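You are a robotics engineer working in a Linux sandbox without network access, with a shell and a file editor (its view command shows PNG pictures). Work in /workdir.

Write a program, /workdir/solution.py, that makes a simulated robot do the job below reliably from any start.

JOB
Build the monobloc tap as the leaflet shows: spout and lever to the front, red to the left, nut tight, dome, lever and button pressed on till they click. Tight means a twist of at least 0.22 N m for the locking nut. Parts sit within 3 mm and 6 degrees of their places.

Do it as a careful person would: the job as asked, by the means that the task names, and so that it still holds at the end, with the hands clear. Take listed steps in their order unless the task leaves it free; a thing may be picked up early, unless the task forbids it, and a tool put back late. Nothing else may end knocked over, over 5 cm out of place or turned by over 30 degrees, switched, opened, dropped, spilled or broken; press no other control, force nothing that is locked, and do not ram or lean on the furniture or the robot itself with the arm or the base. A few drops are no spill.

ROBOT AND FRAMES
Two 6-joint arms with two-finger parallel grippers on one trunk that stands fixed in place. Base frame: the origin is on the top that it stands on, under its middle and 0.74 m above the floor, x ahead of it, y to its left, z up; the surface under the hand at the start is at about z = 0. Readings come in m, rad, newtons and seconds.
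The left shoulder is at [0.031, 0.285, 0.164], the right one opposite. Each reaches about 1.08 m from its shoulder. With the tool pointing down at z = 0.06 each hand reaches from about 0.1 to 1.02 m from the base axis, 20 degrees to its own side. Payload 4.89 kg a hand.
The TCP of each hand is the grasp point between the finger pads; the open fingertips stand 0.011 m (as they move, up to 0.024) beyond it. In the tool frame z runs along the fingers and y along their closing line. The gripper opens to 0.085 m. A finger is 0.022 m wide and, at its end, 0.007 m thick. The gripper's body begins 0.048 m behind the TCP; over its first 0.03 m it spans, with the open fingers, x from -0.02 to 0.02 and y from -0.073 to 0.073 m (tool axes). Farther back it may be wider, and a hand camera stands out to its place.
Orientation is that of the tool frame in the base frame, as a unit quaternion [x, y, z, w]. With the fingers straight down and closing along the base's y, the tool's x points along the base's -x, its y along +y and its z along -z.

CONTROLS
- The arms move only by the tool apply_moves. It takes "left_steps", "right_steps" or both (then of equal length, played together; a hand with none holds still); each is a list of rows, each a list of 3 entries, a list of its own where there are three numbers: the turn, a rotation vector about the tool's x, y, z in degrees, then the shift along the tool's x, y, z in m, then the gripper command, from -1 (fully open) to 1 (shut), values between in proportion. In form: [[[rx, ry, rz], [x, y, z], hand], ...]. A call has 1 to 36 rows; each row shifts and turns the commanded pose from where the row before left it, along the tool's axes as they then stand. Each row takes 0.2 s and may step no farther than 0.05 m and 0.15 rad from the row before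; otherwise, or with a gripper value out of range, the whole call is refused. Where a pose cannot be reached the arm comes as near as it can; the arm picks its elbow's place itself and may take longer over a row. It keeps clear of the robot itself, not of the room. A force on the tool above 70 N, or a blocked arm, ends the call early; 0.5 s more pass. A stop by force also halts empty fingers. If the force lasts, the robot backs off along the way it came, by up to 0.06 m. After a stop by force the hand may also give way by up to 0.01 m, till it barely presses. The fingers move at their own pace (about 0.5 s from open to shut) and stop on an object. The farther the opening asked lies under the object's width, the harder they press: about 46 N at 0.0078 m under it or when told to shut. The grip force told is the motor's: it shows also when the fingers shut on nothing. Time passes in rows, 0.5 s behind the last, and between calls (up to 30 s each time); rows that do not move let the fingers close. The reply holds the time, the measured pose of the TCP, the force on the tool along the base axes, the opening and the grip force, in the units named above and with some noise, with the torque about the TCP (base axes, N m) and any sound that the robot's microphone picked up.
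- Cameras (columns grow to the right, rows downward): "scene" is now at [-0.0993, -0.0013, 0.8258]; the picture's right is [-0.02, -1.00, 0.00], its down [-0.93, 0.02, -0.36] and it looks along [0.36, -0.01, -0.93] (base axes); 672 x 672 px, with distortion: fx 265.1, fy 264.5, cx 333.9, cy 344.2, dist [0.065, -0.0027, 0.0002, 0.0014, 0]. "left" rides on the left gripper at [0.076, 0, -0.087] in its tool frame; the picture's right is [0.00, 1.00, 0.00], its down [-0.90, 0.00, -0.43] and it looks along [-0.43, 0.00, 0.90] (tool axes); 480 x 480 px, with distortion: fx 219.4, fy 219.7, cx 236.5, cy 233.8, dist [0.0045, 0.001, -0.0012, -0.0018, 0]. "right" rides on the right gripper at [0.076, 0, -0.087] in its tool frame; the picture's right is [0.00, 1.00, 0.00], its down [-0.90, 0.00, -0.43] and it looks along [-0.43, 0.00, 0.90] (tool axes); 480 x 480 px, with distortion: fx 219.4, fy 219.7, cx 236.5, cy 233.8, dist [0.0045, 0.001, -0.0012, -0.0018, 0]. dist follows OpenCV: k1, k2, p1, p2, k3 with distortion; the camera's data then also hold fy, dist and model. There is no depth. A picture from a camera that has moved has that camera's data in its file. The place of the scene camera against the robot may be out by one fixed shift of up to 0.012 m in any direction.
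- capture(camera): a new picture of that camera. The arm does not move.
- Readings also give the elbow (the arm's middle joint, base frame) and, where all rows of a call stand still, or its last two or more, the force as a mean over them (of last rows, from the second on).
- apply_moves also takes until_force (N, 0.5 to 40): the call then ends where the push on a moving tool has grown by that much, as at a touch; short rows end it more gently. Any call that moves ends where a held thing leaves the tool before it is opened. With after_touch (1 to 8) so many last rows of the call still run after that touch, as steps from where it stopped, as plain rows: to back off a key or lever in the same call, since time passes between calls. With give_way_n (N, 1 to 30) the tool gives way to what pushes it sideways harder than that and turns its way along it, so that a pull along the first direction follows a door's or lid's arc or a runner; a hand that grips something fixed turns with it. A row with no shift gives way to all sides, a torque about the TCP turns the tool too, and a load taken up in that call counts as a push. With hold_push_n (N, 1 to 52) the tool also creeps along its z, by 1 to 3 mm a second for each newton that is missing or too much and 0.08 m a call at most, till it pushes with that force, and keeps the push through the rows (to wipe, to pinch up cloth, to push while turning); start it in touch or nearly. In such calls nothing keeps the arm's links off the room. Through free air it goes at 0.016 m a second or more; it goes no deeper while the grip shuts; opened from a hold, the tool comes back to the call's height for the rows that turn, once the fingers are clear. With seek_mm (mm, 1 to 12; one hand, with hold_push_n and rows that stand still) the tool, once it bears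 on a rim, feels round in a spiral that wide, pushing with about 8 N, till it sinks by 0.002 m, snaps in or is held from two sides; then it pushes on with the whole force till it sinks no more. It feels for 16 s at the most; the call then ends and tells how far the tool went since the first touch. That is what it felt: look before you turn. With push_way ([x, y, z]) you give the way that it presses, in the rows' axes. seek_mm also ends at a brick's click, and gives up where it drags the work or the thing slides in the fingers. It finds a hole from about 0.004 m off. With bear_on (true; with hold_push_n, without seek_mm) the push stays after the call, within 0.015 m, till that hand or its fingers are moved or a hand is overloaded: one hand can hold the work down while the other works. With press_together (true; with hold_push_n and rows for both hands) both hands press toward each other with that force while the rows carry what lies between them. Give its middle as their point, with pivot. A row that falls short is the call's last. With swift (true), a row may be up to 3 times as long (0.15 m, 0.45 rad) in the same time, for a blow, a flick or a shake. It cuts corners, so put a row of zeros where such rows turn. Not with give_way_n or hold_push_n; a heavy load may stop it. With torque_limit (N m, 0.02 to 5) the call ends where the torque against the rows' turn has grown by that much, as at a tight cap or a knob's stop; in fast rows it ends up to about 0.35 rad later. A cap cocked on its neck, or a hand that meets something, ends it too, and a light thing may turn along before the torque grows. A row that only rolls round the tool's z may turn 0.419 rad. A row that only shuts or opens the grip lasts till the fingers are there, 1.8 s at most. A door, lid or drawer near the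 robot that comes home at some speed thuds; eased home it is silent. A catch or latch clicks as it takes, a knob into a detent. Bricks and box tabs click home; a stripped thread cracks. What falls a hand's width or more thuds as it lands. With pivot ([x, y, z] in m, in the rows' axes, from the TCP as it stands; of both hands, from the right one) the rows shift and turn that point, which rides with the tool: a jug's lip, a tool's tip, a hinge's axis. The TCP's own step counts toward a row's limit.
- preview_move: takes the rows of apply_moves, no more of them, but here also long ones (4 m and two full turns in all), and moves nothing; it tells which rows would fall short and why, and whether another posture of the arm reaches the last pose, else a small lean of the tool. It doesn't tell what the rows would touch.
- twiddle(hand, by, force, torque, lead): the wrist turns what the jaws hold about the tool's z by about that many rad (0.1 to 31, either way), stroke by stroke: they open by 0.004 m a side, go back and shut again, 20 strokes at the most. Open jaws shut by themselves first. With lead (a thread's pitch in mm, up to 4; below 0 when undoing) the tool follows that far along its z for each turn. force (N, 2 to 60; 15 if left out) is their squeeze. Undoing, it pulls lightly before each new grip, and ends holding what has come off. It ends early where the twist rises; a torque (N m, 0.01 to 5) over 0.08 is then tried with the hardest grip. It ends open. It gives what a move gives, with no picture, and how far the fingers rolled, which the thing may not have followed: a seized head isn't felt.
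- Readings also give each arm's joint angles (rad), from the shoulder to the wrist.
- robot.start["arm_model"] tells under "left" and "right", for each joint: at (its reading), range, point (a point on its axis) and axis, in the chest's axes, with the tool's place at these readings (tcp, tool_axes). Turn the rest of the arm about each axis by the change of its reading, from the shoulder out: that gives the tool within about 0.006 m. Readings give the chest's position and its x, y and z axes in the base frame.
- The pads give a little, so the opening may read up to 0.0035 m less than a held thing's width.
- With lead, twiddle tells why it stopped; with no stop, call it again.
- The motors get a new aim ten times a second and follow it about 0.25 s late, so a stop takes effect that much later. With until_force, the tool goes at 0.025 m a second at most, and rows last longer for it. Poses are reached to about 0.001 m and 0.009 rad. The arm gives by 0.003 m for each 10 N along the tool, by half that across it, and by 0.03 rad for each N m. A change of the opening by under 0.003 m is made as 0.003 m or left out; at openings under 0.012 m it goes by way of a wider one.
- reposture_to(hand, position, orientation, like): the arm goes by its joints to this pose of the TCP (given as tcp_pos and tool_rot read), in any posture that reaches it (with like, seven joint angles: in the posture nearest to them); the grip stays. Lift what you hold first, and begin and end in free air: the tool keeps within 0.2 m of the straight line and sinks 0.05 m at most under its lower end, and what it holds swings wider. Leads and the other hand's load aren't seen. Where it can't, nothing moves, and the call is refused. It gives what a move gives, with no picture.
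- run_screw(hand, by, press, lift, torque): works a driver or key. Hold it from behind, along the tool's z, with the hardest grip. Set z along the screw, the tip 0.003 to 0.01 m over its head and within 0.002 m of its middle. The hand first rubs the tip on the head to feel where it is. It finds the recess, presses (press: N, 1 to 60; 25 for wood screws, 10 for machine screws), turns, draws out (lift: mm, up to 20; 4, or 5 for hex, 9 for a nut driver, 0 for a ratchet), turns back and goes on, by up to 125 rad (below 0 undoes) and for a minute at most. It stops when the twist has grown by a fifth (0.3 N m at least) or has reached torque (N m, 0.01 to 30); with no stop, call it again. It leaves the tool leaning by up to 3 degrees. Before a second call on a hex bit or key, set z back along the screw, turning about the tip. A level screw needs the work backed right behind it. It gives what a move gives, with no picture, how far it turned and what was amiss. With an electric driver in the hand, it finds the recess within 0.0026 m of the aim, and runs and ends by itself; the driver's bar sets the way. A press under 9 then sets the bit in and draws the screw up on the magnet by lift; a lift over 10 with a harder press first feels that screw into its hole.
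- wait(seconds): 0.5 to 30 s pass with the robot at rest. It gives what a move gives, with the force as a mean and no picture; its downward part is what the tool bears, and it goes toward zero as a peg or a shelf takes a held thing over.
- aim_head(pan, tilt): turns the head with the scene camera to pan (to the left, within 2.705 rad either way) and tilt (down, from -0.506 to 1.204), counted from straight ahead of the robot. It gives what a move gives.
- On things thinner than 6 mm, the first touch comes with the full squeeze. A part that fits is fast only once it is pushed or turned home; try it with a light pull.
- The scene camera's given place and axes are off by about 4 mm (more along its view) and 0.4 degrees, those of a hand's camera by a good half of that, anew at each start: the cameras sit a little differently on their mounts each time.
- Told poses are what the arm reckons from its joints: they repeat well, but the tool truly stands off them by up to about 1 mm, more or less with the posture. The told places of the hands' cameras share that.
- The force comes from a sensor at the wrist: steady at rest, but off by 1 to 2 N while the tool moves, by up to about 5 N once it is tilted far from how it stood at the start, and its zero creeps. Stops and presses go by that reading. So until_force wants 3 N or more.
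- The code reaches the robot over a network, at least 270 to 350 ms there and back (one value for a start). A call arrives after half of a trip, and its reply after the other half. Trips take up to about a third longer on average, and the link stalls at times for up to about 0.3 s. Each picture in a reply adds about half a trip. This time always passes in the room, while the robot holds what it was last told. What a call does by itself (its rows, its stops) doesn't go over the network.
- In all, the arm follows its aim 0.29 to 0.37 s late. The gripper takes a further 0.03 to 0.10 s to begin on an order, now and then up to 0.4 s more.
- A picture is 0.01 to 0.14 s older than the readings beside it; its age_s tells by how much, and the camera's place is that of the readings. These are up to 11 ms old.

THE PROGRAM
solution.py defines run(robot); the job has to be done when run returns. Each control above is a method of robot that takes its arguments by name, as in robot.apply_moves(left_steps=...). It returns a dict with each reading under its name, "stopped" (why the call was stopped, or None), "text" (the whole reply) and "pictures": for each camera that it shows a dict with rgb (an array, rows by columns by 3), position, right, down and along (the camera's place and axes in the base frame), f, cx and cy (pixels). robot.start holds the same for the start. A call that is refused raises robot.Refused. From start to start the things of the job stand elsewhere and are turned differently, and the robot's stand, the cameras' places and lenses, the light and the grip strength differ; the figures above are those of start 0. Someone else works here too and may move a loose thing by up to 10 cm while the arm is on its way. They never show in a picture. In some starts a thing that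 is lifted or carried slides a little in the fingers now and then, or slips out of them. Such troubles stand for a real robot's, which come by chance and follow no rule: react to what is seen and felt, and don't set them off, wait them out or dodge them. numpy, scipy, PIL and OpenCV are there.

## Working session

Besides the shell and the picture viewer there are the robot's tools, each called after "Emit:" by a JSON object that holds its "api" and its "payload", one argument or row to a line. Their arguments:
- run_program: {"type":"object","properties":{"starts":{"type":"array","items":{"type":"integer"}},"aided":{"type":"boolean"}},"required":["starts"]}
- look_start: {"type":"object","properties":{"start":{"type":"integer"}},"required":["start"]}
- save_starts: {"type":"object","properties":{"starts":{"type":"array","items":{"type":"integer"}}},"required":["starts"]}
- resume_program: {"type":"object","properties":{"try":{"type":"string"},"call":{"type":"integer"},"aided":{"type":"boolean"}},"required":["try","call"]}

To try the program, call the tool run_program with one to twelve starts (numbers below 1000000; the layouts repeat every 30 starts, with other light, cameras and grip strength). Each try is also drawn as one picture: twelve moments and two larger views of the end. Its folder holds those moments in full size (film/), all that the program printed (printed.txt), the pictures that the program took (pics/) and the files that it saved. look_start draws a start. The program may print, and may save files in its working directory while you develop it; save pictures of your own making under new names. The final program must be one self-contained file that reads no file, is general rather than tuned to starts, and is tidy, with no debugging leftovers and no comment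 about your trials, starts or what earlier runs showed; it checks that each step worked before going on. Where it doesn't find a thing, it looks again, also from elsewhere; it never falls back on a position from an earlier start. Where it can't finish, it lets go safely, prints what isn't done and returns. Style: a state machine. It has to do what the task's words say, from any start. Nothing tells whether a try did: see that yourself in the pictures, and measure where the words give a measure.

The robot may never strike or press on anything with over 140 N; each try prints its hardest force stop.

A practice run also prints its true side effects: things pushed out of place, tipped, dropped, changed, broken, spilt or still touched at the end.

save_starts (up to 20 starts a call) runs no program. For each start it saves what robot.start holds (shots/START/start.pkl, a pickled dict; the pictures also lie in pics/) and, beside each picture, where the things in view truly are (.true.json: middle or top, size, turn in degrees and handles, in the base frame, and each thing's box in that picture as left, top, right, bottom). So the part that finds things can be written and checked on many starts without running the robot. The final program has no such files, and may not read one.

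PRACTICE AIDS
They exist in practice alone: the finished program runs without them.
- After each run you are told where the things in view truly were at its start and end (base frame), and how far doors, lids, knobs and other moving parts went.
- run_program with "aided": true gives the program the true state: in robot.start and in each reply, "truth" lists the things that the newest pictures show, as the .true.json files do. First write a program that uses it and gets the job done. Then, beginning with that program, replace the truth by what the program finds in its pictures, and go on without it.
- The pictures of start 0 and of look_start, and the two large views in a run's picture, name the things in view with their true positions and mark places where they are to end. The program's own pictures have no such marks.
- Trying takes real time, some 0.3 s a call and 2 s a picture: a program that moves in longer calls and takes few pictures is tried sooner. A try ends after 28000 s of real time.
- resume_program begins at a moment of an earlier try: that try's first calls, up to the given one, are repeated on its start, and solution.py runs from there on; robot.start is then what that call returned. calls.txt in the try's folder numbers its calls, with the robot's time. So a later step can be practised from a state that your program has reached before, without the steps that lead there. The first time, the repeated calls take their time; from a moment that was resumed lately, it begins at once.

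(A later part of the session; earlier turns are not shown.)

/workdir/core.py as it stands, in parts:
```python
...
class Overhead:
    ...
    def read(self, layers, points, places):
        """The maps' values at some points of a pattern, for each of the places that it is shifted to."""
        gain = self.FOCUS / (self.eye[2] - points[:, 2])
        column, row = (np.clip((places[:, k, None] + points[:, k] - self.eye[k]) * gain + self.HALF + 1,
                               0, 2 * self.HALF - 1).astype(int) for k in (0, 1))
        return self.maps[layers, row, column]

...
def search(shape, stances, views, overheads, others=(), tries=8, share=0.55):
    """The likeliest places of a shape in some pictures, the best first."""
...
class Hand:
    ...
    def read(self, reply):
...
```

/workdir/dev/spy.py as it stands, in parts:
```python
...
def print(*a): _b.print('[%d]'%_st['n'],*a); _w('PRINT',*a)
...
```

Emit:
{"api": "run_program", "payload": {
  "starts": [108,109,110,111,112,113,114,115,116,117,118,119],
  "aided": true
}}

```text
start 108: the program ran to its end; ended at 710 s after 275 calls; force stops 0; side effects: none; picture: runs/030_start108/film.png
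truly, at the start (base frame, m): chrome base ring middle [0.272, -0.161, 0.005], turned 1.0 degrees; bearing ring middle [0.299, -0.072, 0.004], turned -166.0 degrees; bearing ring middle [0.251, 0.299, 0.004], turned 62.0 degrees; swivel spout middle [0.354, -0.306, 0.056], turned -79.0 degrees; tap cartridge middle [0.222, 0.035, 0.033], turned 42.0 degrees; locking nut middle [0.381, 0.081, 0.013], turned 176.0 degrees; chrome dome middle [0.359, 0.162, 0.018], turned 80.0 degrees; tap lever middle [0.443, -0.486, 0.018], turned 151.0 degrees; leaflet middle [0.607, -0.143, 0.133], turned -84.0 degrees; spout rest middle [0.353, -0.306, 0.031], turned -79.0 degrees; mixer tap carton middle [0.655, -0.565, 0.035], turned -93.0 degrees
truly, at the end (base frame, m): chrome base ring middle [0.38, -0.135, 0.043], turned 7.0 degrees; bearing ring middle [0.38, -0.135, 0.052], turned -134.0 degrees; bearing ring middle [0.38, -0.135, 0.111], turned 11.0 degrees; swivel spout middle [0.303, -0.134, 0.102], turned -91.0 degrees; tap cartridge middle [0.38, -0.135, 0.133], turned -90.0 degrees; locking nut middle [0.38, -0.135, 0.134], turned 176.0 degrees; chrome dome middle [0.38, -0.135, 0.132], turned 77.0 degrees; tap lever middle [0.344, -0.135, 0.168], turned -90.0 degrees; red and blue button middle [0.38, -0.135, 0.181], turned -90.0 degrees; spout rest middle [0.353, -0.306, 0.031], turned -79.0 degrees; mixer tap carton middle [0.655, -0.565, 0.035], turned -93.0 degrees
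[198] lever: it doesn't show between the fingers
[275] The tap is built.

start 109: the program ran to its end; ended at 759 s after 306 calls; force stops 0; side effects: none; picture: runs/030_start109/film.png
truly, at the start (base frame, m): chrome base ring middle [0.212, -0.053, 0.005], turned 65.0 degrees; bearing ring middle [0.228, 0.37, 0.004], turned 150.0 degrees; bearing ring middle [0.281, 0.103, 0.004], turned -19.0 degrees; swivel spout middle [0.386, -0.184, 0.056], turned -89.0 degrees; tap cartridge middle [0.565, 0.363, 0.033], turned 5.0 degrees; locking nut middle [0.337, 0.213, 0.013], turned 9.0 degrees; chrome dome middle [0.456, 0.181, 0.018], turned -82.0 degrees; tap lever middle [0.401, -0.379, 0.018], turned -105.0 degrees; red and blue button middle [0.171, -0.246, 0.005], turned -24.0 degrees; leaflet middle [0.629, -0.058, 0.133], turned -89.0 degrees; spout rest middle [0.385, -0.184, 0.031], turned -89.0 degrees
truly, at the end (base frame, m): chrome base ring middle [0.38, -0.035, 0.043], turned 68.0 degrees; bearing ring middle [0.38, -0.035, 0.11], turned 98.0 degrees; bearing ring middle [0.38, -0.035, 0.052], turned -24.0 degrees; swivel spout middle [0.303, -0.034, 0.102], turned -91.0 degrees; tap cartridge middle [0.38, -0.035, 0.133], turned -90.0 degrees; locking nut middle [0.38, -0.035, 0.134], turned -5.0 degrees; chrome dome middle [0.38, -0.035, 0.132], turned -103.0 degrees; tap lever middle [0.343, -0.035, 0.168], turned -90.0 degrees; red and blue button middle [0.38, -0.035, 0.181], turned -91.0 degrees; mixer tap carton middle [0.655, -0.465, 0.035], turned -93.0 degrees
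[306] The tap is built.

start 110: the program ran to its end; ended at 650 s after 254 calls; force stops 0; side effects: none; picture: runs/030_start110/film.png
truly, at the start (base frame, m): chrome base ring middle [0.491, -0.057, 0.005], turned -85.0 degrees; bearing ring middle [0.417, 0.14, 0.004], turned -168.0 degrees; bearing ring middle [0.493, 0.05, 0.004], turned -101.0 degrees; swivel spout middle [0.37, -0.25, 0.056], turned -90.0 degrees; tap cartridge middle [0.296, 0.175, 0.033], turned 48.0 degrees; locking nut middle [0.418, 0.249, 0.013], turned -111.0 degrees; chrome dome middle [0.322, 0.335, 0.018], turned 76.0 degrees; tap lever middle [0.427, -0.406, 0.018], turned -14.0 degrees; red and blue button middle [0.32, -0.349, 0.005], turned -85.0 degrees; leaflet middle [0.664, -0.035, 0.133], turned -90.0 degrees; mixer tap carton middle [0.655, -0.465, 0.035], turned -93.0 degrees; spout rest middle [0.37, -0.25, 0.031], turned -90.0 degrees
truly, at the end (base frame, m): chrome base ring middle [0.38, -0.035, 0.043], turned -82.0 degrees; bearing ring middle [0.38, -0.035, 0.11], turned 175.0 degrees; bearing ring middle [0.38, -0.035, 0.052], turned -106.0 degrees; swivel spout middle [0.303, -0.035, 0.102], turned -90.0 degrees; tap cartridge middle [0.38, -0.035, 0.133], turned -90.0 degrees; locking nut middle [0.38, -0.035, 0.134], turned -124.0 degrees; chrome dome middle [0.38, -0.035, 0.132], turned 20.0 degrees; tap lever middle [0.343, -0.035, 0.168], turned -90.0 degrees; red and blue button middle [0.38, -0.035, 0.181], turned -87.0 degrees; mixer tap carton middle [0.655, -0.465, 0.035], turned -93.0 degrees
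[34] base ring: the fingers didn't close on it
[229] button: it sits wrongly and is taken off again
[254] The tap is built.

start 111: the program ran to its end; ended at 744 s after 309 calls; force stops 0; side effects: none; picture: runs/030_start111/film.png
truly, at the start (base frame, m): chrome base ring middle [0.121, 0.231, 0.005], turned 31.0 degrees; bearing ring middle [0.174, -0.085, 0.004], turned -76.0 degrees; bearing ring middle [0.143, 0.023, 0.004], turned -157.0 degrees; swivel spout middle [0.285, -0.198, 0.056], turned -102.0 degrees; tap cartridge middle [0.237, 0.199, 0.033], turned 15.0 degrees; locking nut middle [0.324, 0.273, 0.013], turned -84.0 degrees; chrome dome middle [0.229, 0.344, 0.018], turned -179.0 degrees; tap lever middle [0.335, -0.349, 0.018], turned 88.0 degrees; red and blue button middle [0.194, -0.332, 0.005], turned -28.0 degrees; leaflet middle [0.528, 0.016, 0.133], turned -89.0 degrees; spout rest middle [0.285, -0.198, 0.031], turned -102.0 degrees
truly, at the end (base frame, m): chrome base ring middle [0.28, -0.035, 0.043], turned 21.0 degrees; bearing ring middle [0.28, -0.035, 0.11], turned -32.0 degrees; bearing ring middle [0.28, -0.035, 0.052], turned -132.0 degrees; swivel spout middle [0.203, -0.035, 0.102], turned -90.0 degrees; tap cartridge middle [0.28, -0.035, 0.133], turned -90.0 degrees; locking nut middle [0.28, -0.035, 0.134], turned -125.0 degrees; chrome dome middle [0.28, -0.035, 0.132], turned 166.0 degrees; tap lever middle [0.244, -0.035, 0.168], turned -90.0 degrees; red and blue button middle [0.28, -0.035, 0.181], turned -91.0 degrees; mixer tap carton middle [0.555, -0.465, 0.035], turned -93.0 degrees
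[28] base ring: it doesn't show between the fingers
[309] The tap is built.

start 112: the program ran to its end; ended at 731 s after 289 calls; force stops 0; side effects: none; picture: runs/030_start112/film.png
truly, at the start (base frame, m): chrome base ring middle [0.296, 0.121, 0.005], turned -2.0 degrees; bearing ring middle [0.178, 0.107, 0.004], turned 130.0 degrees; bearing ring middle [0.333, 0.234, 0.004], turned -159.0 degrees; swivel spout middle [0.415, -0.243, 0.028], turned -36.0 degrees; tap cartridge middle [0.464, 0.163, 0.033], turned 30.0 degrees; locking nut middle [0.38, 0.119, 0.013], turned -89.0 degrees; chrome dome middle [0.473, 0.281, 0.018], turned 92.0 degrees; tap lever middle [0.281, -0.387, 0.018], turned -79.0 degrees; red and blue button middle [0.233, -0.222, 0.005], turned -125.0 degrees; leaflet middle [0.664, -0.035, 0.133], turned -90.0 degrees; spout rest middle [0.413, -0.236, 0.031], turned -91.0 degrees
truly, at the end (base frame, m): chrome base ring middle [0.38, -0.035, 0.043], turned -8.0 degrees; bearing ring middle [0.38, -0.035, 0.052], turned 136.0 degrees; bearing ring middle [0.38, -0.035, 0.11], turned 179.0 degrees; swivel spout middle [0.303, -0.036, 0.102], turned -89.0 degrees; tap cartridge middle [0.38, -0.035, 0.133], turned -90.0 degrees; locking nut middle [0.38, -0.035, 0.134], turned -124.0 degrees; chrome dome middle [0.38, -0.035, 0.132], turned 85.0 degrees; tap lever middle [0.344, -0.034, 0.168], turned -90.0 degrees; red and blue button middle [0.38, -0.035, 0.181], turned -91.0 degrees
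[159] dome: it slipped out of the fingers
[199] lever: it slipped out of the fingers
[219] lever: it slipped out of the fingers
[289] The tap is built.

start 113: the program ran to its end; ended at 834 s after 341 calls; force stops 0; side effects: none; picture: runs/030_start113/film.png
truly, at the start (base frame, m): chrome base ring middle [0.403, -0.044, 0.005], turned 68.0 degrees; bearing ring middle [0.394, 0.06, 0.004], turned 0.0 degrees; bearing ring middle [0.247, 0.181, 0.004], turned 71.0 degrees; swivel spout middle [0.262, -0.203, 0.056], turned -110.0 degrees; tap cartridge middle [0.148, -0.003, 0.033], turned -138.0 degrees; locking nut middle [0.35, 0.187, 0.013], turned -124.0 degrees; chrome dome middle [0.251, 0.318, 0.018], turned -36.0 degrees; tap lever middle [0.314, -0.388, 0.018], turned 64.0 degrees; red and blue button middle [0.151, -0.315, 0.005], turned -96.0 degrees; leaflet middle [0.558, -0.055, 0.133], turned -91.0 degrees; mixer tap carton middle [0.555, -0.465, 0.035], turned -93.0 degrees
truly, at the end (base frame, m): chrome base ring middle [0.28, -0.035, 0.043], turned 74.0 degrees; bearing ring middle [0.28, -0.035, 0.052], turned -45.0 degrees; bearing ring middle [0.28, -0.035, 0.11], turned 100.0 degrees; swivel spout middle [0.203, -0.036, 0.102], turned -90.0 degrees; tap cartridge middle [0.28, -0.035, 0.133], turned -91.0 degrees; locking nut middle [0.28, -0.035, 0.134], turned -124.0 degrees; chrome dome middle [0.28, -0.035, 0.132], turned -89.0 degrees; tap lever middle [0.243, -0.035, 0.168], turned -90.0 degrees; red and blue button middle [0.28, -0.035, 0.181], turned -90.0 degrees; mixer tap carton middle [0.555, -0.465, 0.035], turned -93.0 degrees
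[50] lower bearing ring: it doesn't show between the fingers
[70] lower bearing ring: it slipped out of the fingers
[341] The tap is built.

start 114: the program ran to its end; ended at 661 s after 280 calls; force stops 0; side effects: none; picture: runs/030_start114/film.png
truly, at the start (base frame, m): chrome base ring middle [0.227, 0.077, 0.005], turned 19.0 degrees; bearing ring middle [0.117, -0.163, 0.004], turned 87.0 degrees; bearing ring middle [0.182, 0.168, 0.004], turned 74.0 degrees; swivel spout middle [0.317, -0.227, 0.056], turned -69.0 degrees; tap cartridge middle [0.335, 0.215, 0.033], turned -104.0 degrees; locking nut middle [0.223, 0.281, 0.013], turned -152.0 degrees; chrome dome middle [0.45, 0.32, 0.018], turned -11.0 degrees; tap lever middle [0.349, -0.42, 0.018], turned -82.0 degrees; red and blue button middle [0.25, -0.362, 0.005], turned -121.0 degrees; leaflet middle [0.564, -0.085, 0.133], turned -90.0 degrees; spout rest middle [0.317, -0.227, 0.031], turned -69.0 degrees
truly, at the end (base frame, m): chrome base ring middle [0.28, -0.085, 0.043], turned 29.0 degrees; bearing ring middle [0.28, -0.085, 0.11], turned 84.0 degrees; bearing ring middle [0.28, -0.085, 0.052], turned 66.0 degrees; swivel spout middle [0.203, -0.085, 0.102], turned -90.0 degrees; tap cartridge middle [0.28, -0.085, 0.133], turned -89.0 degrees; locking nut middle [0.28, -0.085, 0.134], turned 176.0 degrees; chrome dome middle [0.28, -0.085, 0.132], turned -38.0 degrees; tap lever middle [0.243, -0.085, 0.168], turned -90.0 degrees; red and blue button middle [0.28, -0.085, 0.181], turned -88.0 degrees; mixer tap carton middle [0.555, -0.515, 0.035], turned -93.0 degrees
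[280] The tap is built.

start 115: the program ran to its end; ended at 815 s after 325 calls; force stops 0; side effects: none; picture: runs/030_start115/film.png
truly, at the start (base frame, m): chrome base ring middle [0.094, -0.131, 0.005], turned -8.0 degrees; bearing ring middle [0.424, 0.375, 0.004], turned 156.0 degrees; bearing ring middle [0.122, 0.1, 0.004], turned -9.0 degrees; swivel spout middle [0.283, -0.158, 0.056], turned -81.0 degrees; tap cartridge middle [0.368, 0.071, 0.033], turned 71.0 degrees; locking nut middle [0.182, 0.251, 0.013], turned 72.0 degrees; chrome dome middle [0.319, 0.275, 0.018], turned -115.0 degrees; tap lever middle [0.402, -0.285, 0.018], turned 74.0 degrees; red and blue button middle [0.172, -0.295, 0.005], turned -159.0 degrees; leaflet middle [0.559, 0.004, 0.133], turned -91.0 degrees; mixer tap carton middle [0.555, -0.415, 0.035], turned -93.0 degrees; spout rest middle [0.282, -0.158, 0.031], turned -81.0 degrees
truly, at the end (base frame, m): chrome base ring middle [0.28, 0.015, 0.043], turned -29.0 degrees; bearing ring middle [0.28, 0.015, 0.11], turned 107.0 degrees; bearing ring middle [0.28, 0.015, 0.052], turned 17.0 degrees; swivel spout middle [0.203, 0.015, 0.102], turned -90.0 degrees; chrome dome middle [0.28, 0.015, 0.132], turned -141.0 degrees; tap lever middle [0.244, 0.015, 0.168], turned -90.0 degrees; red and blue button middle [0.28, 0.015, 0.181], turned -90.0 degrees; mixer tap carton middle [0.555, -0.415, 0.035], turned -93.0 degrees; switch grid carton middle [0.555, -0.805, 0.045], turned -85.0 degrees
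[106] cartridge: it slipped out of the fingers
[159] locking nut: it slipped out of the fingers
[271] button: it sits wrongly and is taken off again
[290] button: it sits wrongly and is taken off again
[325] The tap is built.

start 116: the program ran to its end; ended at 931 s after 349 calls; force stops 0; side effects: none; picture: runs/030_start116/film.png
truly, at the start (base frame, m): chrome base ring middle [0.061, 0.176, 0.005], turned -151.0 degrees; bearing ring middle [0.413, 0.007, 0.004], turned -68.0 degrees; bearing ring middle [0.447, 0.09, 0.004], turned -162.0 degrees; swivel spout middle [0.34, -0.247, 0.056], turned -78.0 degrees; tap cartridge middle [0.173, 0.076, 0.033], turned 68.0 degrees; locking nut middle [0.318, 0.206, 0.013], turned -66.0 degrees; chrome dome middle [0.351, 0.391, 0.018], turned 85.0 degrees; tap lever middle [0.439, -0.442, 0.018], turned 56.0 degrees; red and blue button middle [0.2, -0.34, 0.005], turned -9.0 degrees; leaflet middle [0.599, -0.126, 0.133], turned -89.0 degrees; spout rest middle [0.34, -0.247, 0.031], turned -78.0 degrees
truly, at the end (base frame, m): chrome base ring middle [0.33, -0.085, 0.043], turned 158.0 degrees; swivel spout middle [0.253, -0.084, 0.102], turned -90.0 degrees; chrome dome middle [0.33, -0.085, 0.132], turned 172.0 degrees; tap lever middle [0.294, -0.085, 0.168], turned -90.0 degrees; red and blue button middle [0.33, -0.085, 0.181], turned -90.0 degrees; mixer tap carton middle [0.605, -0.515, 0.035], turned -93.0 degrees
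[48] base ring: it slipped out of the fingers
[77] lower bearing ring: it doesn't show between the fingers
[202] dome: it slipped out of the fingers
[232] dome: it slipped out of the fingers
[349] The tap is built.

start 117: the program ran to its end; ended at 789 s after 297 calls; force stops 0; side effects: none; picture: runs/030_start117/film.png
truly, at the start (base frame, m): chrome base ring middle [0.157, -0.096, 0.005], turned 1.0 degrees; bearing ring middle [0.458, 0.047, 0.004], turned -3.0 degrees; bearing ring middle [0.135, 0.276, 0.004], turned 60.0 degrees; swivel spout middle [0.346, -0.297, 0.056], turned -111.0 degrees; tap cartridge middle [0.189, 0.147, 0.033], turned -78.0 degrees; locking nut middle [0.333, 0.106, 0.013], turned 103.0 degrees; chrome dome middle [0.36, 0.198, 0.018], turned 125.0 degrees; tap lever middle [0.525, -0.472, 0.018], turned -24.0 degrees; red and blue button middle [0.268, -0.448, 0.005], turned 150.0 degrees; leaflet middle [0.613, -0.174, 0.133], turned -91.0 degrees; spout rest middle [0.345, -0.297, 0.031], turned -111.0 degrees; mixer tap carton middle [0.655, -0.565, 0.035], turned -93.0 degrees
truly, at the end (base frame, m): chrome base ring middle [0.38, -0.135, 0.043], turned -15.0 degrees; bearing ring middle [0.38, -0.135, 0.052], turned -7.0 degrees; bearing ring middle [0.38, -0.135, 0.111], turned 38.0 degrees; swivel spout middle [0.303, -0.135, 0.102], turned -90.0 degrees; chrome dome middle [0.38, -0.135, 0.132], turned 114.0 degrees; tap lever middle [0.344, -0.135, 0.168], turned -90.0 degrees; red and blue button middle [0.38, -0.135, 0.181], turned -89.0 degrees; spout rest middle [0.346, -0.297, 0.031], turned -111.0 degrees; mixer tap carton middle [0.656, -0.566, 0.035], turned -93.0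 degrees
[198] lever: the fingers met something on the way down
[297] The tap is built.

start 118: the program ran to its end; ended at 700 s after 265 calls; force stops 0; side effects: none; picture: runs/030_start118/film.png
truly, at the start (base frame, m): chrome base ring middle [0.267, 0.151, 0.005], turned -80.0 degrees; bearing ring middle [0.576, 0.363, 0.004], turned -41.0 degrees; bearing ring middle [0.537, 0.234, 0.004], turned -160.0 degrees; swivel spout middle [0.302, -0.181, 0.056], turned -97.0 degrees; tap cartridge middle [0.427, 0.123, 0.033], turned -153.0 degrees; locking nut middle [0.308, 0.279, 0.013], turned 42.0 degrees; chrome dome middle [0.35, 0.447, 0.018], turned -42.0 degrees; tap lever middle [0.417, -0.305, 0.018], turned 33.0 degrees; red and blue button middle [0.309, -0.335, 0.005], turned -79.0 degrees; leaflet middle [0.639, -0.051, 0.133], turned -96.0 degrees; spout rest middle [0.301, -0.181, 0.031], turned -97.0 degrees
truly, at the end (base frame, m): chrome base ring middle [0.38, -0.035, 0.043], turned -91.0 degrees; bearing ring middle [0.38, -0.035, 0.111], turned -91.0 degrees; bearing ring middle [0.38, -0.035, 0.052], turned 167.0 degrees; swivel spout middle [0.303, -0.034, 0.102], turned -90.0 degrees; tap cartridge middle [0.38, -0.035, 0.133], turned -90.0 degrees; locking nut middle [0.38, -0.035, 0.134], turned -5.0 degrees; chrome dome middle [0.38, -0.035, 0.132], turned -102.0 degrees; tap lever middle [0.343, -0.035, 0.168], turned -90.0 degrees; red and blue button middle [0.38, -0.035, 0.181], turned -92.0 degrees; mixer tap carton middle [0.655, -0.465, 0.035], turned -93.0 degrees
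[134] cartridge: it slipped out of the fingers
[265] The tap is built.

start 119: the program ran to its end; ended at 695 s after 271 calls; force stops 0; side effects: none; picture: runs/030_start119/film.png
truly, at the start (base frame, m): chrome base ring middle [0.286, -0.029, 0.005], turned -113.0 degrees; bearing ring middle [0.482, 0.047, 0.004], turned 59.0 degrees; bearing ring middle [0.28, 0.306, 0.004], turned 69.0 degrees; swivel spout middle [0.416, -0.284, 0.056], turned -73.0 degrees; tap cartridge middle [0.253, -0.256, 0.033], turned -113.0 degrees; locking nut middle [0.297, 0.142, 0.013], turned 54.0 degrees; chrome dome middle [0.486, 0.176, 0.018], turned -130.0 degrees; tap lever middle [0.475, -0.45, 0.018], turned -124.0 degrees; red and blue button middle [0.243, -0.376, 0.005], turned -27.0 degrees; leaflet middle [0.656, -0.152, 0.133], turned -90.0 degrees; spout rest middle [0.416, -0.284, 0.031], turned -73.0 degrees
truly, at the end (base frame, m): chrome base ring middle [0.38, -0.135, 0.043], turned -89.0 degrees; bearing ring middle [0.38, -0.135, 0.052], turned 20.0 degrees; bearing ring middle [0.38, -0.135, 0.11], turned 20.0 degrees; swivel spout middle [0.303, -0.133, 0.102], turned -92.0 degrees; tap cartridge middle [0.38, -0.135, 0.133], turned -90.0 degrees; locking nut middle [0.38, -0.135, 0.134], turned 57.0 degrees; chrome dome middle [0.38, -0.135, 0.132], turned -155.0 degrees; tap lever middle [0.343, -0.135, 0.168], turned -90.0 degrees; red and blue button middle [0.38, -0.135, 0.181], turned -90.0 degrees; mixer tap carton middle [0.655, -0.565, 0.035], turned -93.0 degrees; spout rest middle [0.416, -0.284, 0.031], turned -73.0 degrees
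[29] base ring: it doesn't show between the fingers
[271] The tap is built.
```

```bash
cd /workdir; for s in 110 115; do echo "#### $s"; awk '/== approach button/{f=1} f' runs/030_start$s/log.txt | grep -v "^SCAN" | cut -c1-230 | head -90; done
```

```text
#### 110
== approach button #211 cpu33
  #212 t573  r8  -> 319.6 -347.1 136.1 F[-0.4, -0.1, -0.6] T[0.03, -0.03, 0.0] w31.9  
== take button #213 cpu33
  #214 t575  r1  -> 320.3 -348.5 136.0 F[-0.5, 0.0, -0.3] T[0.04, -0.02, 0.0] w31.9  
  #215 t581  r22 {'until_force': 7} -> 320.5 -348.9 26.0 F[-0.1, -1.1, 1.4] T[0.17, 0.0, 0.01] w31.9  
TAKE button(320.4 -348.1 4.6 y4.6 t0.0 m0.67) button(321.1 -347.7 4.6 y4.5 t0.0 m0.61) pic49 TRUE(320 -349 5 y5 t0)
  #217 t582  r1  -> 320.9 -347.5 26.0 F[-0.5, -0.3, 0.6] T[0.06, -0.07, 0.02] w31.9  
  #218 t584  r2  -> 320.8 -347.5 26.2 F[-0.1, -0.3, 1.2] T[0.06, -0.01, 0.01] w17.7  
  #219 t586  r3  -> 320.3 -347.8 46.1 F[-0.6, -0.2, -0.4] T[0.06, -0.09, -0.02] w17.7  
== bring button #219 cpu33
  #220 t590  r18  -> 380.1 -35.3 234.0 F[-0.2, -0.1, 0.0] T[0.05, -0.04, -0.01] w17.7  
INSPECT pic50 button(380.2 -35.2 212.4 y0.1 t0.2 m0.00) button(379.5 -35.0 213.3 y0.1 t4.2 m0.53) True TRUE(379 -36 212 y0 t0)
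  #222 t592  r1  -> 379.8 -35.8 233.7 F[0.1, 0.2, 0.7] T[-0.01, 0.01, -0.01] w17.7  
INSPECT pic51 button(380.6 -34.8 213.0 y-0.3 t0.0 m0.00) button(380.4 -34.9 213.1 y-0.2 t0.1 m0.50) False TRUE(380 -36 212 y-1 t4)
  #224 t595  r1  -> 379.8 -34.9 234.0 F[-0.1, 0.0, 0.4] T[0.01, -0.01, -0.01] w17.7  
== insert button #224 cpu34
  #225 t597  r8 {'until_force': 5} -> 379.5 -34.8 203.9 F[0.4, -0.9, 2.4] T[0.14, 0.1, 0.02] w17.7  stopped in row 8 (right hand): the force on the tool changed by as much as was asked; the 
FELT True 0.1787 TRUE(380 -36 212 y-1 t4)
  #226 t599  r2  -> 379.5 -34.8 203.8 F[-0.8, -1.1, 0.7] T[0.18, -0.12, -0.01] w32.5  
  #227 t600  r2  -> 379.5 -34.8 236.6 F[-0.9, -0.5, -0.1] T[0.09, -0.11, -0.03] w32.5  
== examine button #227 cpu34
  #228 t602  r2  -> 379.5 -34.9 236.6 F[-0.7, -0.6, -0.2] T[0.1, -0.08, -0.02] w85.1  
EXAMINE pic52 button(380.0 -33.7 182.9 y3.5 t0.0 m0.58) 0.1784 TRUE(380 -35 182 y4 t0)
== take_off button #229 cpu34
PRINT button: it sits wrongly and is taken off again
== approach button #229 cpu34
  #230 t604  r2  -> 379.3 -33.3 313.9 F[-0.1, -0.5, -0.2] T[0.09, 0.01, -0.01] w31.9  
== take button #231 cpu35
  #232 t610  r22 {'until_force': 7} -> 380.2 -33.4 203.5 F[0.0, 0.0, 0.8] T[0.02, 0.01, 0.0] w31.9  
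TAKE button(379.9 -33.7 182.9 y3.4 t0.0 m0.63) button(380.4 -33.7 183.0 y3.5 t0.0 m0.44) pic54 TRUE(380 -35 182 y4 t0)
  #234 t612  r1  -> 380.3 -33.3 204.6 F[-0.4, 0.0, 0.7] T[0.02, -0.05, 0.01] w31.9  
  #235 t614  r2  -> 380.5 -33.6 204.7 F[0.2, -2.0, 1.6] T[0.02, -0.12, 0.01] w17.7  
  #236 t615  r3  -> 380.2 -33.5 232.9 F[0.2, -0.2, 0.4] T[0.05, 0.05, -0.02] w17.7  
== bring button #236 cpu35
  #237 t617  r1 {'until_force': 20} -> 381.0 -34.5 233.7 F[0.2, -0.1, 0.4] T[0.04, 0.03, -0.01] w17.7  
INSPECT pic55 button(380.9 -34.5 212.0 y-0.2 t0.2 m0.00) button(380.5 -34.1 212.4 y-0.3 t4.8 m0.52) True TRUE(380 -35 211 y0 t1)
  #239 t618  r1 {'until_force': 20} -> 379.2 -35.4 233.8 F[-0.8, 0.9, 0.2] T[-0.09, -0.08, -0.02] w17.7  
INSPECT pic56 button(380.4 -34.1 212.6 y-0.2 t0.1 m0.00) button(380.4 -34.0 212.2 y-0.1 t2.2 m0.44) False TRUE(380 -35 211 y0 t5)
== insert button #240 cpu35
  #241 t622  r8 {'until_force': 5} -> 378.9 -35.0 205.3 F[-0.2, -0.3, 2.8] T[0.02, 0.03, -0.01] w17.7  stopped in row 8 (right hand): the force on the tool changed by as much as was asked; the 
FELT True 0.1796 TRUE(380 -35 211 y0 t5)
  #242 t628  r3 {'hold_push_n': 8, 'seek_mm': 5} -> 379.0 -36.0 205.1 F[0.4, 1.3, 1.7] T[0.06, -0.01, -0.01] w17.7  stopped in row 3 (right hand): it sank and bears again, or is held from two sides; the com
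SOUGHT 0.1794 TRUE(380 -35 211 y0 t5)
  #243 t629  r2  -> 378.9 -36.2 204.9 F[-0.2, 0.2, 0.8] T[0.01, -0.01, -0.02] w31.5  
  #244 t631  r2  -> 378.8 -36.0 236.8 F[0.3, -0.4, 1.1] T[0.07, 0.07, 0.0] w31.5  
== examine button #244 cpu35
  #245 t632  r2  -> 378.8 -35.9 236.6 F[0.5, -0.2, 1.3] T[0.05, 0.09, -0.01] w85.1  
EXAMINE pic57 button(379.4 -34.0 184.4 y2.8 t0.0 m0.57) 0.1799 TRUE(380 -35 182 y3 t0)
== press button #246 cpu36
  #247 t635  r2  -> 378.8 -35.9 236.6 F[0.3, 0.0, 1.4] T[0.03, 0.06, -0.01] w0.0  
  #248 t636  r1  -> 380.0 -34.6 223.5 F[-0.3, -0.4, 0.8] T[0.07, -0.04, 0.02] w0.0  
  #249 t639  r10 {'until_force': 5} -> 380.1 -34.5 210.2 F[-0.9, -0.6, 1.7] T[0.1, -0.09, 0.0] w0.0  stopped in row 9 (right hand): the force on the tool changed by as much as was asked; the 
TOUCHED True 0.0016 TRUE(380 -35 182 y3 t0)
  #250 t642  r8 {'hold_push_n': 25} -> 380.0 -34.5 208.6 F[-5.4, -4.4, 25.5] T[0.03, 0.08, 0.01] w0.0 snap 
PRESSED 25 0.0000 snap TRUE(380 -35 182 y3 t0)
  #251 t643  r2  -> 379.7 -34.7 239.0 F[-0.4, -0.7, 0.3] T[0.12, -0.05, -0.02] w0.0  
== align  #251 cpu36
  #252 t645  r3  -> 282.3 -47.8 263.3 F[0.2, -0.7, 0.3] T[0.12, 0.05, -0.01] w85.1  
SPOUT pic58 spout(303.9 -35.8 103.8 y-0.3 t0.0 m0.51) 
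== finish  #253 cpu36
  #254 t649  r12  -> 359.4 -561.0 359.7 F[0.4, -0.4, 0.0] T[0.07, 0.08, -0.01] w85.1  
PRINT The tap is built.
#### 115
== approach button #239 cpu41
  #240 t655  r10  -> 172.8 -287.9 128.3 F[-1.3, -0.2, 0.1] T[0.0, -0.15, 0.09] w31.6  
== take button #241 cpu42
  #242 t657  r1  -> 173.7 -287.9 136.9 F[-1.1, -0.6, -0.2] T[0.04, -0.13, 0.03] w31.6  
  #243 t662  r22 {'until_force': 7} -> 174.0 -288.1 27.6 F[-1.0, -0.7, 0.3] T[0.06, -0.1, 0.04] w31.6  
TAKE button(171.0 -294.8 4.5 y-69.7 t0.0 m0.63) button(171.2 -295.0 4.5 y-69.4 t0.0 m0.59) pic59 TRUE(172 -295 5 y-69 t0)
  #245 t664  r1  -> 174.2 -288.1 26.6 F[-1.6, -0.5, 0.6] T[0.05, -0.18, 0.09] w31.6  
  #246 t666  r2  -> 174.2 -288.0 26.6 F[-1.3, -0.4, 0.8] T[0.04, -0.14, 0.08] w18.0  
  #247 t668  r3  -> 174.7 -287.9 47.0 F[-1.3, -0.4, 0.0] T[0.02, -0.16, 0.05] w18.0  
== set_down button #247 cpu42
  #248 t671  r7  -> 344.9 -263.1 46.5 F[-0.9, -0.7, 0.4] T[0.07, -0.11, 0.03] w18.0  
INSPECT pic60 button(341.1 -269.7 24.4 y-75.0 t0.1 m0.00) button(340.1 -270.4 28.2 y-74.9 t0.0 m0.49) False TRUE(341 -270 24 y-75 t0)
  #250 t674  r5 {'until_force': 4} -> 344.5 -262.8 26.6 F[-1.4, -0.4, 1.3] T[0.02, -0.14, 0.08] w18.0  stopped in row 5 (right hand): the force on the tool changed by as much as was asked; the 
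  #251 t676  r2  -> 344.5 -262.9 26.5 F[-1.1, -0.5, 0.5] T[0.04, -0.13, 0.06] w31.6  
  #252 t678  r5  -> 344.4 -262.9 137.1 F[-0.9, -0.7, -0.2] T[0.04, -0.08, 0.02] w31.6  
== approach button #253 cpu43
  #254 t683  r15  -> 338.7 -268.6 135.8 F[-0.3, 0.1, -0.2] T[-0.02, -0.02, -0.01] w31.6  
== take button #255 cpu44
  #256 t685  r1  -> 338.8 -268.6 135.8 F[-0.3, 0.4, -0.5] T[-0.06, -0.03, -0.01] w31.6  
  #257 t690  r22 {'until_force': 7} -> 338.9 -268.8 26.3 F[-0.6, -0.1, -0.4] T[0.01, -0.09, 0.01] w31.6  
TAKE button(339.2 -269.1 4.5 y-74.4 t0.0 m0.64) button(339.1 -269.2 4.5 y-75.7 t0.0 m0.57) pic63 TRUE(340 -269 5 y-74 t0)
  #259 t692  r1  -> 338.8 -269.5 25.6 F[-0.2, 0.3, -0.1] T[-0.05, -0.02, 0.02] w31.6  
  #260 t694  r1  -> 338.8 -269.4 25.6 F[-0.5, 0.2, -0.1] T[-0.05, -0.07, 0.01] w31.6  
  #261 t695  r2  -> 338.8 -269.4 25.6 F[-1.0, 0.4, 0.2] T[-0.07, -0.14, 0.01] w17.7  
  #262 t697  r3  -> 338.7 -269.5 45.9 F[-0.5, 0.1, -1.0] T[-0.02, -0.08, -0.01] w17.7  
== bring button #262 cpu44
  #263 t702  r17  -> 279.1 15.6 232.3 F[-0.2, 0.0, -0.8] T[0.01, -0.04, -0.01] w17.7  
INSPECT pic64 button(279.2 15.6 211.2 y0.1 t0.1 m0.00) button(279.1 15.8 211.1 y-0.3 t4.6 m0.49) True TRUE(280 15 212 y-5 t0)
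  #265 t704  r1  -> 277.4 14.0 232.3 F[-0.6, 0.8, -0.7] T[-0.11, -0.11, -0.02] w17.7  
INSPECT pic65 button(278.8 15.1 211.1 y0.0 t0.1 m0.00) button(278.6 15.2 210.9 y-0.4 t0.5 m0.47) False TRUE(279 15 212 y-5 t5)
== insert button #266 cpu45
  #267 t707  r7 {'until_force': 5} -> 277.9 14.5 202.9 F[0.2, 0.9, 0.9] T[-0.06, -0.11, 0.01] w17.7  stopped in row 7 (right hand): the force on the tool changed by as much as was asked; the 
FELT True 0.1772 TRUE(279 15 212 y-5 t5)
  #268 t709  r2  -> 277.0 14.1 202.5 F[-0.3, 0.3, -0.5] T[-0.05, -0.06, 0.01] w31.6  
  #269 t710  r2  -> 277.0 13.6 235.7 F[-0.9, 0.1, -1.1] T[-0.02, -0.15, -0.01] w31.6  
== examine button #269 cpu45
  #270 t712  r2  -> 277.0 13.6 236.1 F[-0.7, 0.2, -1.1] T[-0.02, -0.13, -0.01] w84.8  
EXAMINE pic66 button(278.6 15.4 182.3 y-4.6 t0.0 m0.56) 0.1778 TRUE(280 15 182 y-5 t0)
== take_off button #271 cpu45
PRINT button: it sits wrongly and is taken off again
== approach button #271 cpu45
  #272 t717  r14  -> 360.6 -560.2 359.7 F[-0.6, 0.2, -0.5] T[-0.06, -0.09, -0.01] w84.8  
  #273 t721  l13  -> 280.5 14.7 314.7 F[-1.2, -0.2, -0.7] T[0.04, -0.14, -0.01] w32.5  
== take button #274 cpu45
  #275 t727  l22 {'until_force': 7} -> 280.4 14.4 204.4 F[-0.6, 0.6, 0.6] T[-0.08, -0.07, 0.01] w32.5  
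TAKE button(279.6 15.4 182.3 y-4.5 t0.0 m0.56) button(280.1 15.5 182.3 y-4.7 t0.0 m0.45) pic68 TRUE(280 15 182 y-5 t0)
  #277 t729  l1  -> 279.3 15.4 203.5 F[0.4, 0.6, 0.4] T[-0.07, 0.06, -0.01] w32.5  
  #278 t730  l1  -> 279.4 15.3 203.5 F[0.2, 0.5, 0.3] T[-0.05, 0.04, 0.0] w32.5  
  #279 t732  l1  -> 280.6 15.5 203.5 F[-0.6, 0.4, 0.0] T[-0.03, -0.09, -0.01] w32.5  
  #280 t733  l2  -> 280.6 15.4 203.8 F[-1.0, 0.1, 1.4] T[-0.14, -0.07, -0.01] w17.7  
  #281 t735  l3  -> 280.4 15.6 232.4 F[0.1, 0.3, -0.6] T[-0.03, 0.03, -0.02] w17.7  
== bring button #281 cpu45
  #282 t736  l1 {'until_force': 20} -> 279.4 15.4 231.4 F[-0.2, 0.4, -0.8] T[-0.04, -0.03, -0.02] w17.7  
INSPECT pic69 button(279.0 15.6 209.9 y-0.1 t0.1 m0.00) button(280.0 15.3 208.3 y-0.3 t3.7 m0.53) True TRUE(279 16 209 y0 t1)
  #284 t738  l1 {'until_force': 20} -> 278.0 15.8 234.8 F[-0.9, 0.1, -0.5] T[0.0, -0.12, -0.01] w17.7  
INSPECT pic70 button(279.7 14.9 211.7 y0.2 t0.5 m0.00) button(279.4 15.1 212.2 y0.1 t0.6 m0.49) False TRUE(279 15 213 y0 t4)
== insert button #285 cpu46
  #286 t742  l8 {'until_force': 5} -> 278.4 15.6 205.3 F[3.5, 0.3, -0.6] T[-0.08, -0.1, -0.01] w17.7  stopped in row 8 (left hand): the force on the tool changed by as much as was asked; the c
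FELT True 0.1777 TRUE(279 15 213 y0 t4)
  #287 t744  l2  -> 277.8 15.5 205.5 F[-0.2, 0.2, 0.3] T[-0.01, -0.02, 0.0] w31.6  
  #288 t746  l2  -> 277.7 16.2 236.6 F[0.0, 0.2, -0.7] T[-0.01, 0.0, -0.03] w31.6  
== examine button #288 cpu46
  #289 t747  l2  -> 277.7 16.1 236.5 F[0.0, 0.5, -0.6] T[-0.06, 0.0, -0.03] w85.2  
EXAMINE pic71 button(279.2 15.5 183.8 y4.0 t0.0 m0.53) 0.1793 TRUE(280 15 182 y4 t0)
== take_off button #290 cpu46
PRINT button: it sits wrongly and is taken off again
== approach button #290 cpu46
  #291 t750  l2  -> 278.7 15.6 315.3 F[-0.3, 0.5, -0.8] T[-0.05, -0.04, -0.03] w32.5  
== take button #292 cpu46
  #293 t756  l22 {'until_force': 7} -> 279.3 15.3 205.9 F[0.0, 0.6, -0.4] T[-0.08, 0.0, 0.0] w32.5  
TAKE button(279.2 15.1 183.8 y4.8 t0.0 m0.58) button(279.2 15.5 183.8 y4.0 t0.0 m0.48) pic73 TRUE(280 15 182 y4 t0)
  #295 t758  l1  -> 279.0 16.3 205.1 F[0.8, 0.3, -0.2] T[-0.02, 0.11, 0.0] w32.5  
  #296 t759  l1  -> 279.0 15.3 204.8 F[0.1, 0.5, 0.1] T[-0.06, 0.01, 0.0] w32.5  
  #297 t761  l2  -> 278.8 15.4 205.0 F[-0.1, -0.3, -0.2] T[0.06, -0.02, -0.01] w17.7  
  #298 t762  l3  -> 278.7 15.4 232.2 F[-0.7, 0.6, -1.1] T[-0.07, -0.1, -0.02] w17.7  
== bring button #298 cpu47
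  #299 t764  l1 {'until_force': 20} -> 279.6 15.4 232.0 F[-0.9, 0.1, 0.2] T[-0.01, -0.12, -0.02] w17.7  
INSPECT pic74 button(279.7 15.2 210.8 y0.3 t0.4 m0.00) button(280.3 15.0 209.4 y0.4 t1.4 m0.47) False TRUE(281 15 209 y0 t0)
  #301 t766  l1  -> 279.6 15.3 233.0 F[-0.3, 0.2, -0.2] T[-0.01, -0.02, -0.02] w17.7  
== insert button #301 cpu47
  #302 t769  l8 {'until_force': 5} -> 279.3 15.6 204.9 F[-1.1, 0.4, 1.4] T[-0.04, -0.1, 0.01] w17.7  stopped in row 8 (left hand): the force on the tool changed by as much as was asked; the c
FELT True 0.1792 TRUE(281 15 209 y0 t0)
  #303 t774  l3 {'hold_push_n': 8, 'seek_mm': 5} -> 278.2 16.1 205.0 F[1.0, 0.6, 0.0] T[-0.11, -0.05, -0.01] w17.7  stopped in row 3 (left hand): it sank and bears again, or is held from two sides; the comm
SOUGHT 0.1793 TRUE(281 15 209 y0 t0)
  #304 t776  l2  -> 278.2 16.1 205.0 F[0.0, 0.9, -0.8] T[-0.11, 0.0, -0.01] w31.6  
  #305 t778  l2  -> 277.9 15.9 236.1 F[-0.3, 0.2, -0.5] T[-0.01, -0.04, -0.03] w31.6  
== examine button #305 cpu47
  #306 t779  l2  -> 277.8 16.0 236.1 F[-0.1, 0.3, -0.5] T[-0.04, -0.01, -0.03] w85.2  
EXAMINE pic75 button(279.6 15.2 182.3 y0.3 t0.0 m0.54) 0.1778 TRUE(280 15 182 y0 t0)
== press button #307 cpu47
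```

```bash
cd /workdir && grep -h "twiddle" runs/030_*/log.txt | cut -c1-260; grep -h TWIDDLED runs/030_*/log.txt | cut -c1-330 | head -5
```

```text
  #163 t442 twiddle l0 {'by': 24, 'force': 25, 'lead': np.float64(1.5), 'torque': 0.32} -> 380.1 -135.3 160.7 F[-0.2, 0.0, 0.3] T[0.0, -0.03, 0.0] w48.1  
  #164 t464 twiddle l0 {'by': 24, 'force': 25, 'lead': np.float64(1.5), 'torque': 0.32} -> 380.3 -135.6 160.5 F[-0.2, 0.1, 0.5] T[0.0, -0.05, -0.01] w48.1  the twist at the wrist rose to the torque asked for
  #213 t547 twiddle l0 {'by': 24, 'force': 25, 'lead': np.float64(1.5), 'torque': 0.32} -> 380.4 -35.0 161.5 F[0.3, 0.1, 0.4] T[-0.01, 0.06, 0.0] w48.1  
  #214 t568 twiddle l0 {'by': 24, 'force': 25, 'lead': np.float64(1.5), 'torque': 0.32} -> 380.5 -35.0 161.5 F[-0.1, -0.4, -0.2] T[0.07, 0.0, 0.0] w48.1  the twist at the wrist rose to the torque asked for
  #153 t432 twiddle l0 {'by': 24, 'force': 25, 'lead': np.float64(1.5), 'torque': 0.32} -> 379.9 -34.8 162.6 F[-0.7, -0.1, 0.1] T[0.02, -0.11, 0.0] w48.1  
  #154 t455 twiddle l0 {'by': 24, 'force': 25, 'lead': np.float64(1.5), 'torque': 0.32} -> 380.2 -34.9 162.8 F[-1.1, -0.6, -0.3] T[0.09, -0.15, -0.02] w48.1  the twist at the wrist rose to the torque asked for
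  #186 t488 twiddle l0 {'by': 24, 'force': 25, 'lead': np.float64(1.5), 'torque': 0.32} -> 279.8 -34.8 159.5 F[0.8, -0.5, 0.0] T[0.08, 0.13, 0.0] w48.0  
  #187 t510 twiddle l0 {'by': 24, 'force': 25, 'lead': np.float64(1.5), 'torque': 0.32} -> 280.0 -35.1 159.5 F[0.6, 0.1, 0.3] T[-0.01, 0.11, -0.02] w48.0  the twist at the wrist rose to the torque asked for
  #142 t397 twiddle l0 {'by': 24, 'force': 25, 'lead': np.float64(1.5), 'torque': 0.32} -> 379.2 -34.8 161.7 F[-0.4, 0.0, 0.3] T[0.0, -0.06, 0.0] w48.1  
  #143 t419 twiddle l0 {'by': 24, 'force': 25, 'lead': np.float64(1.5), 'torque': 0.32} -> 379.3 -34.5 161.8 F[-0.4, -0.1, 0.0] T[0.0, -0.07, 0.0] w48.1  the twist at the wrist rose to the torque asked for
  #198 t538 twiddle l0 {'by': 24, 'force': 25, 'lead': np.float64(1.5), 'torque': 0.32} -> 280.9 -35.0 160.2 F[-0.4, 0.0, 0.3] T[-0.01, -0.06, 0.01] w48.0  
  #199 t560 twiddle l0 {'by': 24, 'force': 25, 'lead': np.float64(1.5), 'torque': 0.32} -> 280.7 -35.0 160.9 F[0.0, -0.4, 0.0] T[0.08, -0.01, 0.01] w48.0  the twist at the wrist rose to the torque asked for
  #162 t424 twiddle l0 {'by': 24, 'force': 25, 'lead': np.float64(1.5), 'torque': 0.32} -> 279.5 -84.9 161.4 F[0.4, -0.1, 0.3] T[0.03, 0.06, -0.01] w48.0  
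  #163 t446 twiddle l0 {'by': 24, 'force': 25, 'lead': np.float64(1.5), 'torque': 0.32} -> 279.5 -84.8 161.6 F[0.2, 0.3, 0.0] T[-0.02, 0.04, -0.01] w48.0  the twist at the wrist rose to the torque asked for
  #185 t514 twiddle l0 {'by': 24, 'force': 25, 'lead': np.float64(1.5), 'torque': 0.32} -> 279.3 15.1 161.4 F[-0.9, 0.2, -0.5] T[-0.02, -0.11, 0.01] w47.9  
  #186 t536 twiddle l0 {'by': 24, 'force': 25, 'lead': np.float64(1.5), 'torque': 0.32} -> 279.3 15.0 161.8 F[-0.6, 0.8, 0.0] T[-0.1, -0.07, 0.0] w47.9  the twist at the wrist rose to the torque asked for
  #184 t505 twiddle l0 {'by': 24, 'force': 25, 'lead': np.float64(1.5), 'torque': 0.32} -> 329.6 -84.8 160.0 F[0.2, 0.1, -0.4] T[-0.01, 0.01, 0.0] w48.1  
  #185 t528 twiddle l0 {'by': 24, 'force': 25, 'lead': np.float64(1.5), 'torque': 0.32} -> 329.7 -84.8 160.1 F[0.0, -0.4, -0.4] T[0.04, 0.0, 0.01] w48.1  the twist at the wrist rose to the torque asked for
  #154 t427 twiddle l0 {'by': 24, 'force': 25, 'lead': np.float64(1.5), 'torque': 0.32} -> 379.6 -134.8 160.4 F[0.6, -0.4, -0.2] T[0.07, 0.09, -0.01] w47.9  
  #155 t449 twiddle l0 {'by': 24, 'force': 25, 'lead': np.float64(1.5), 'torque': 0.32} -> 379.8 -134.7 160.6 F[0.4, -0.3, -0.4] T[0.04, 0.06, -0.02] w47.9  the twist at the wrist rose to the torque asked for
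  #181 t516 twiddle l0 {'by': 24, 'force': 25, 'lead': np.float64(1.5), 'torque': 0.32} -> 380.2 -34.5 162.4 F[0.3, -0.1, 0.0] T[0.03, 0.07, -0.01] w48.0  
  #182 t537 twiddle l0 {'by': 24, 'force': 25, 'lead': np.float64(1.5), 'torque': 0.32} -> 380.0 -34.1 162.5 F[-0.3, -1.1, -0.2] T[0.16, -0.01, 0.01] w48.0  the twist at the wrist rose to the torque asked for
  #170 t471 twiddle l0 {'by': 24, 'force': 25, 'lead': np.float64(1.5), 'torque': 0.32} -> 380.0 -134.6 162.3 F[-0.2, -0.6, 0.0] T[0.09, -0.04, 0.0] w48.0  
  #171 t492 twiddle l0 {'by': 24, 'force': 25, 'lead': np.float64(1.5), 'torque': 0.32} -> 380.2 -134.6 162.8 F[-0.8, -0.6, -0.1] T[0.08, -0.1, -0.03] w48.0  the twist at the wrist rose to the torque asked for
TWIDDLED  TRUE(380 -135 138 y-95 t0)
TWIDDLED the twist at the wrist rose to the torque asked for TRUE(380 -135 138 y-95 t0)
TWIDDLED  TRUE(380 -35 138 y85 t0)
TWIDDLED the twist at the wrist rose to the torque asked for TRUE(380 -35 138 y85 t0)
TWIDDLED  TRUE(380 -35 138 y-35 t0)
```

```bash
cd /workdir && python3 - <<'E'
import glob,re,collections
d=collections.defaultdict(list); ex=collections.defaultdict(list); pr=collections.defaultdict(list)
for f in sorted(glob.glob('runs/0[23]*/log.txt')):
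    if int(f[5:8])<23: continue
    cur=''
    for l in open(f):
        if l.startswith('=='): cur=' '.join(l.split('#')[0].split()[2:])
        if l.startswith('TOUCHED'): d[cur].append(round(float(l.split()[2])*1000,1) if l.split()[1]=='True' else None)
        if l.startswith('PRESSED'): pr[cur].append((l.split()[1],round(float(l.split()[2])*1000,1),'snap' in l))
        if l.startswith('EXAMINE'): ex[cur].append(float(re.search(r' m([\d.]+)',l).group(1)))
        if 'crack' in l: print(f,l)
for k,v in d.items(): print(k,sorted(x for x in v if x is not None),v.count(None))
for k,v in pr.items(): print(k,collections.Counter((a,c) for a,b,c in v),min(b for a,b,c in v),max(b for a,b,c in v))
for k,v in ex.items(): print(k,sorted(v)[:6],len(v))
E
awk 'length>128{print FILENAME": "FNR": "length}' src/*.py
python3 - <<'E'
import ast,re
s=open('/workdir/core.py').read(); t=ast.parse(s)
names=set()
for n in ast.walk(t):
    if isinstance(n,(ast.FunctionDef,ast.ClassDef)): names.add(n.name)
    if isinstance(n,ast.Name) and isinstance(n.ctx,ast.Store): names.add(n.id)
    if isinstance(n,ast.Attribute) and isinstance(n.ctx,ast.Store): names.add(n.attr)
    if isinstance(n,ast.arg): names.add(n.arg)
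    if isinstance(n,ast.alias): names.add((n.asname or n.name).split('.')[0])
print([n for n in sorted(names) if len(re.findall(r'\b'+n+r'\b',s))<2])
# locals that are never read
for f in ast.walk(t):
    if isinstance(f,ast.FunctionDef):
        st={n.id for n in ast.walk(f) if isinstance(n,ast.Name) and isinstance(n.ctx,ast.Store)}|{a.arg for a in f.args.args}
        ld={n.id for n in ast.walk(f) if isinstance(n,ast.Name) and isinstance(n.ctx,ast.Load)}
        u=st-ld-{'_','self'}
        if u: print(f.name,u)
E
```

```text
cartridge [-0.6, -0.5, -0.5, -0.4, -0.4, -0.3, -0.3, -0.3, -0.2, -0.2, -0.2, -0.2, -0.2, -0.1, -0.1, -0.1, -0.1, -0.1, -0.1, -0.1, -0.1, -0.1, -0.1, 0.0, 0.0, 0.1, 0.1, 0.1, 0.2, 0.3, 0.4] 0
locking nut [-0.6, -0.4, -0.4, -0.4, -0.3, -0.3, -0.2, -0.2, -0.2, -0.1, -0.1, -0.1, 0.0, 0.0, 0.1, 0.1, 0.1, 0.2, 0.2, 0.2, 0.2, 0.3, 0.4, 0.5, 0.6, 0.6, 0.6, 0.6, 0.7, 0.7, 1.2] 0
dome [0.1, 0.3, 0.4, 0.5, 0.5, 0.6, 0.6, 0.7, 0.7, 0.8, 0.8, 0.8, 0.9, 0.9, 0.9, 0.9, 0.9, 1.0, 1.0, 1.0, 1.0, 1.0, 1.0, 1.1, 1.1, 1.1, 1.1, 1.2, 1.4, 1.4, 1.7] 0
lever [1.4, 1.7, 1.9, 1.9, 1.9, 2.0, 2.0, 2.1, 2.1, 2.1, 2.1, 2.1, 2.2, 2.2, 2.2, 2.3, 2.3, 2.3, 2.3, 2.3, 2.4, 2.4, 2.4, 2.4, 2.5, 2.5, 2.6, 2.7, 2.8, 3.1] 0
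button [0.7, 0.9, 0.9, 1.1, 1.3, 1.3, 1.3, 1.3, 1.4, 1.4, 1.4, 1.5, 1.5, 1.5, 1.5, 1.5, 1.5, 1.5, 1.6, 1.6, 1.6, 1.7, 1.7, 1.7, 1.7, 1.8, 1.8, 1.9, 1.9, 2.4] 0
dome Counter({('25', True): 31}) -1.1 0.6
lever Counter({('25', False): 22, ('38', True): 19, ('25', True): 8, ('38', False): 3, ('52', True): 3}) 0.0 2.7
button Counter({('25', True): 26, ('25', False): 3, ('38', True): 3}) -0.8 1.1
base ring [0.44, 0.45, 0.45, 0.46, 0.46, 0.48] 49
lower bearing ring [0.53, 0.53, 0.54, 0.55, 0.56, 0.57] 48
spout [0.5, 0.52, 0.54, 0.54, 0.55, 0.55] 44
upper bearing ring [0.25, 0.25, 0.27, 0.29, 0.39, 0.44] 43
cartridge [0.49, 0.55, 0.55, 0.56, 0.59, 0.59] 32
locking nut [0.47, 0.48, 0.48, 0.49, 0.5, 0.51] 31
dome [0.51, 0.53, 0.55, 0.57, 0.58, 0.58] 31
lever [0.52, 0.58, 0.58, 0.58, 0.6, 0.61] 30
button [0.5, 0.5, 0.5, 0.51, 0.51, 0.52] 36
src/35_search.py: 75: 129
src/40_parts.py: 114: 133
src/40_parts.py: 124: 131
src/40_parts.py: 248: 129
src/55_plan.py: 176: 135
src/60_job.py: 60: 130
src/60_job.py: 134: 149
['__iter__']
```

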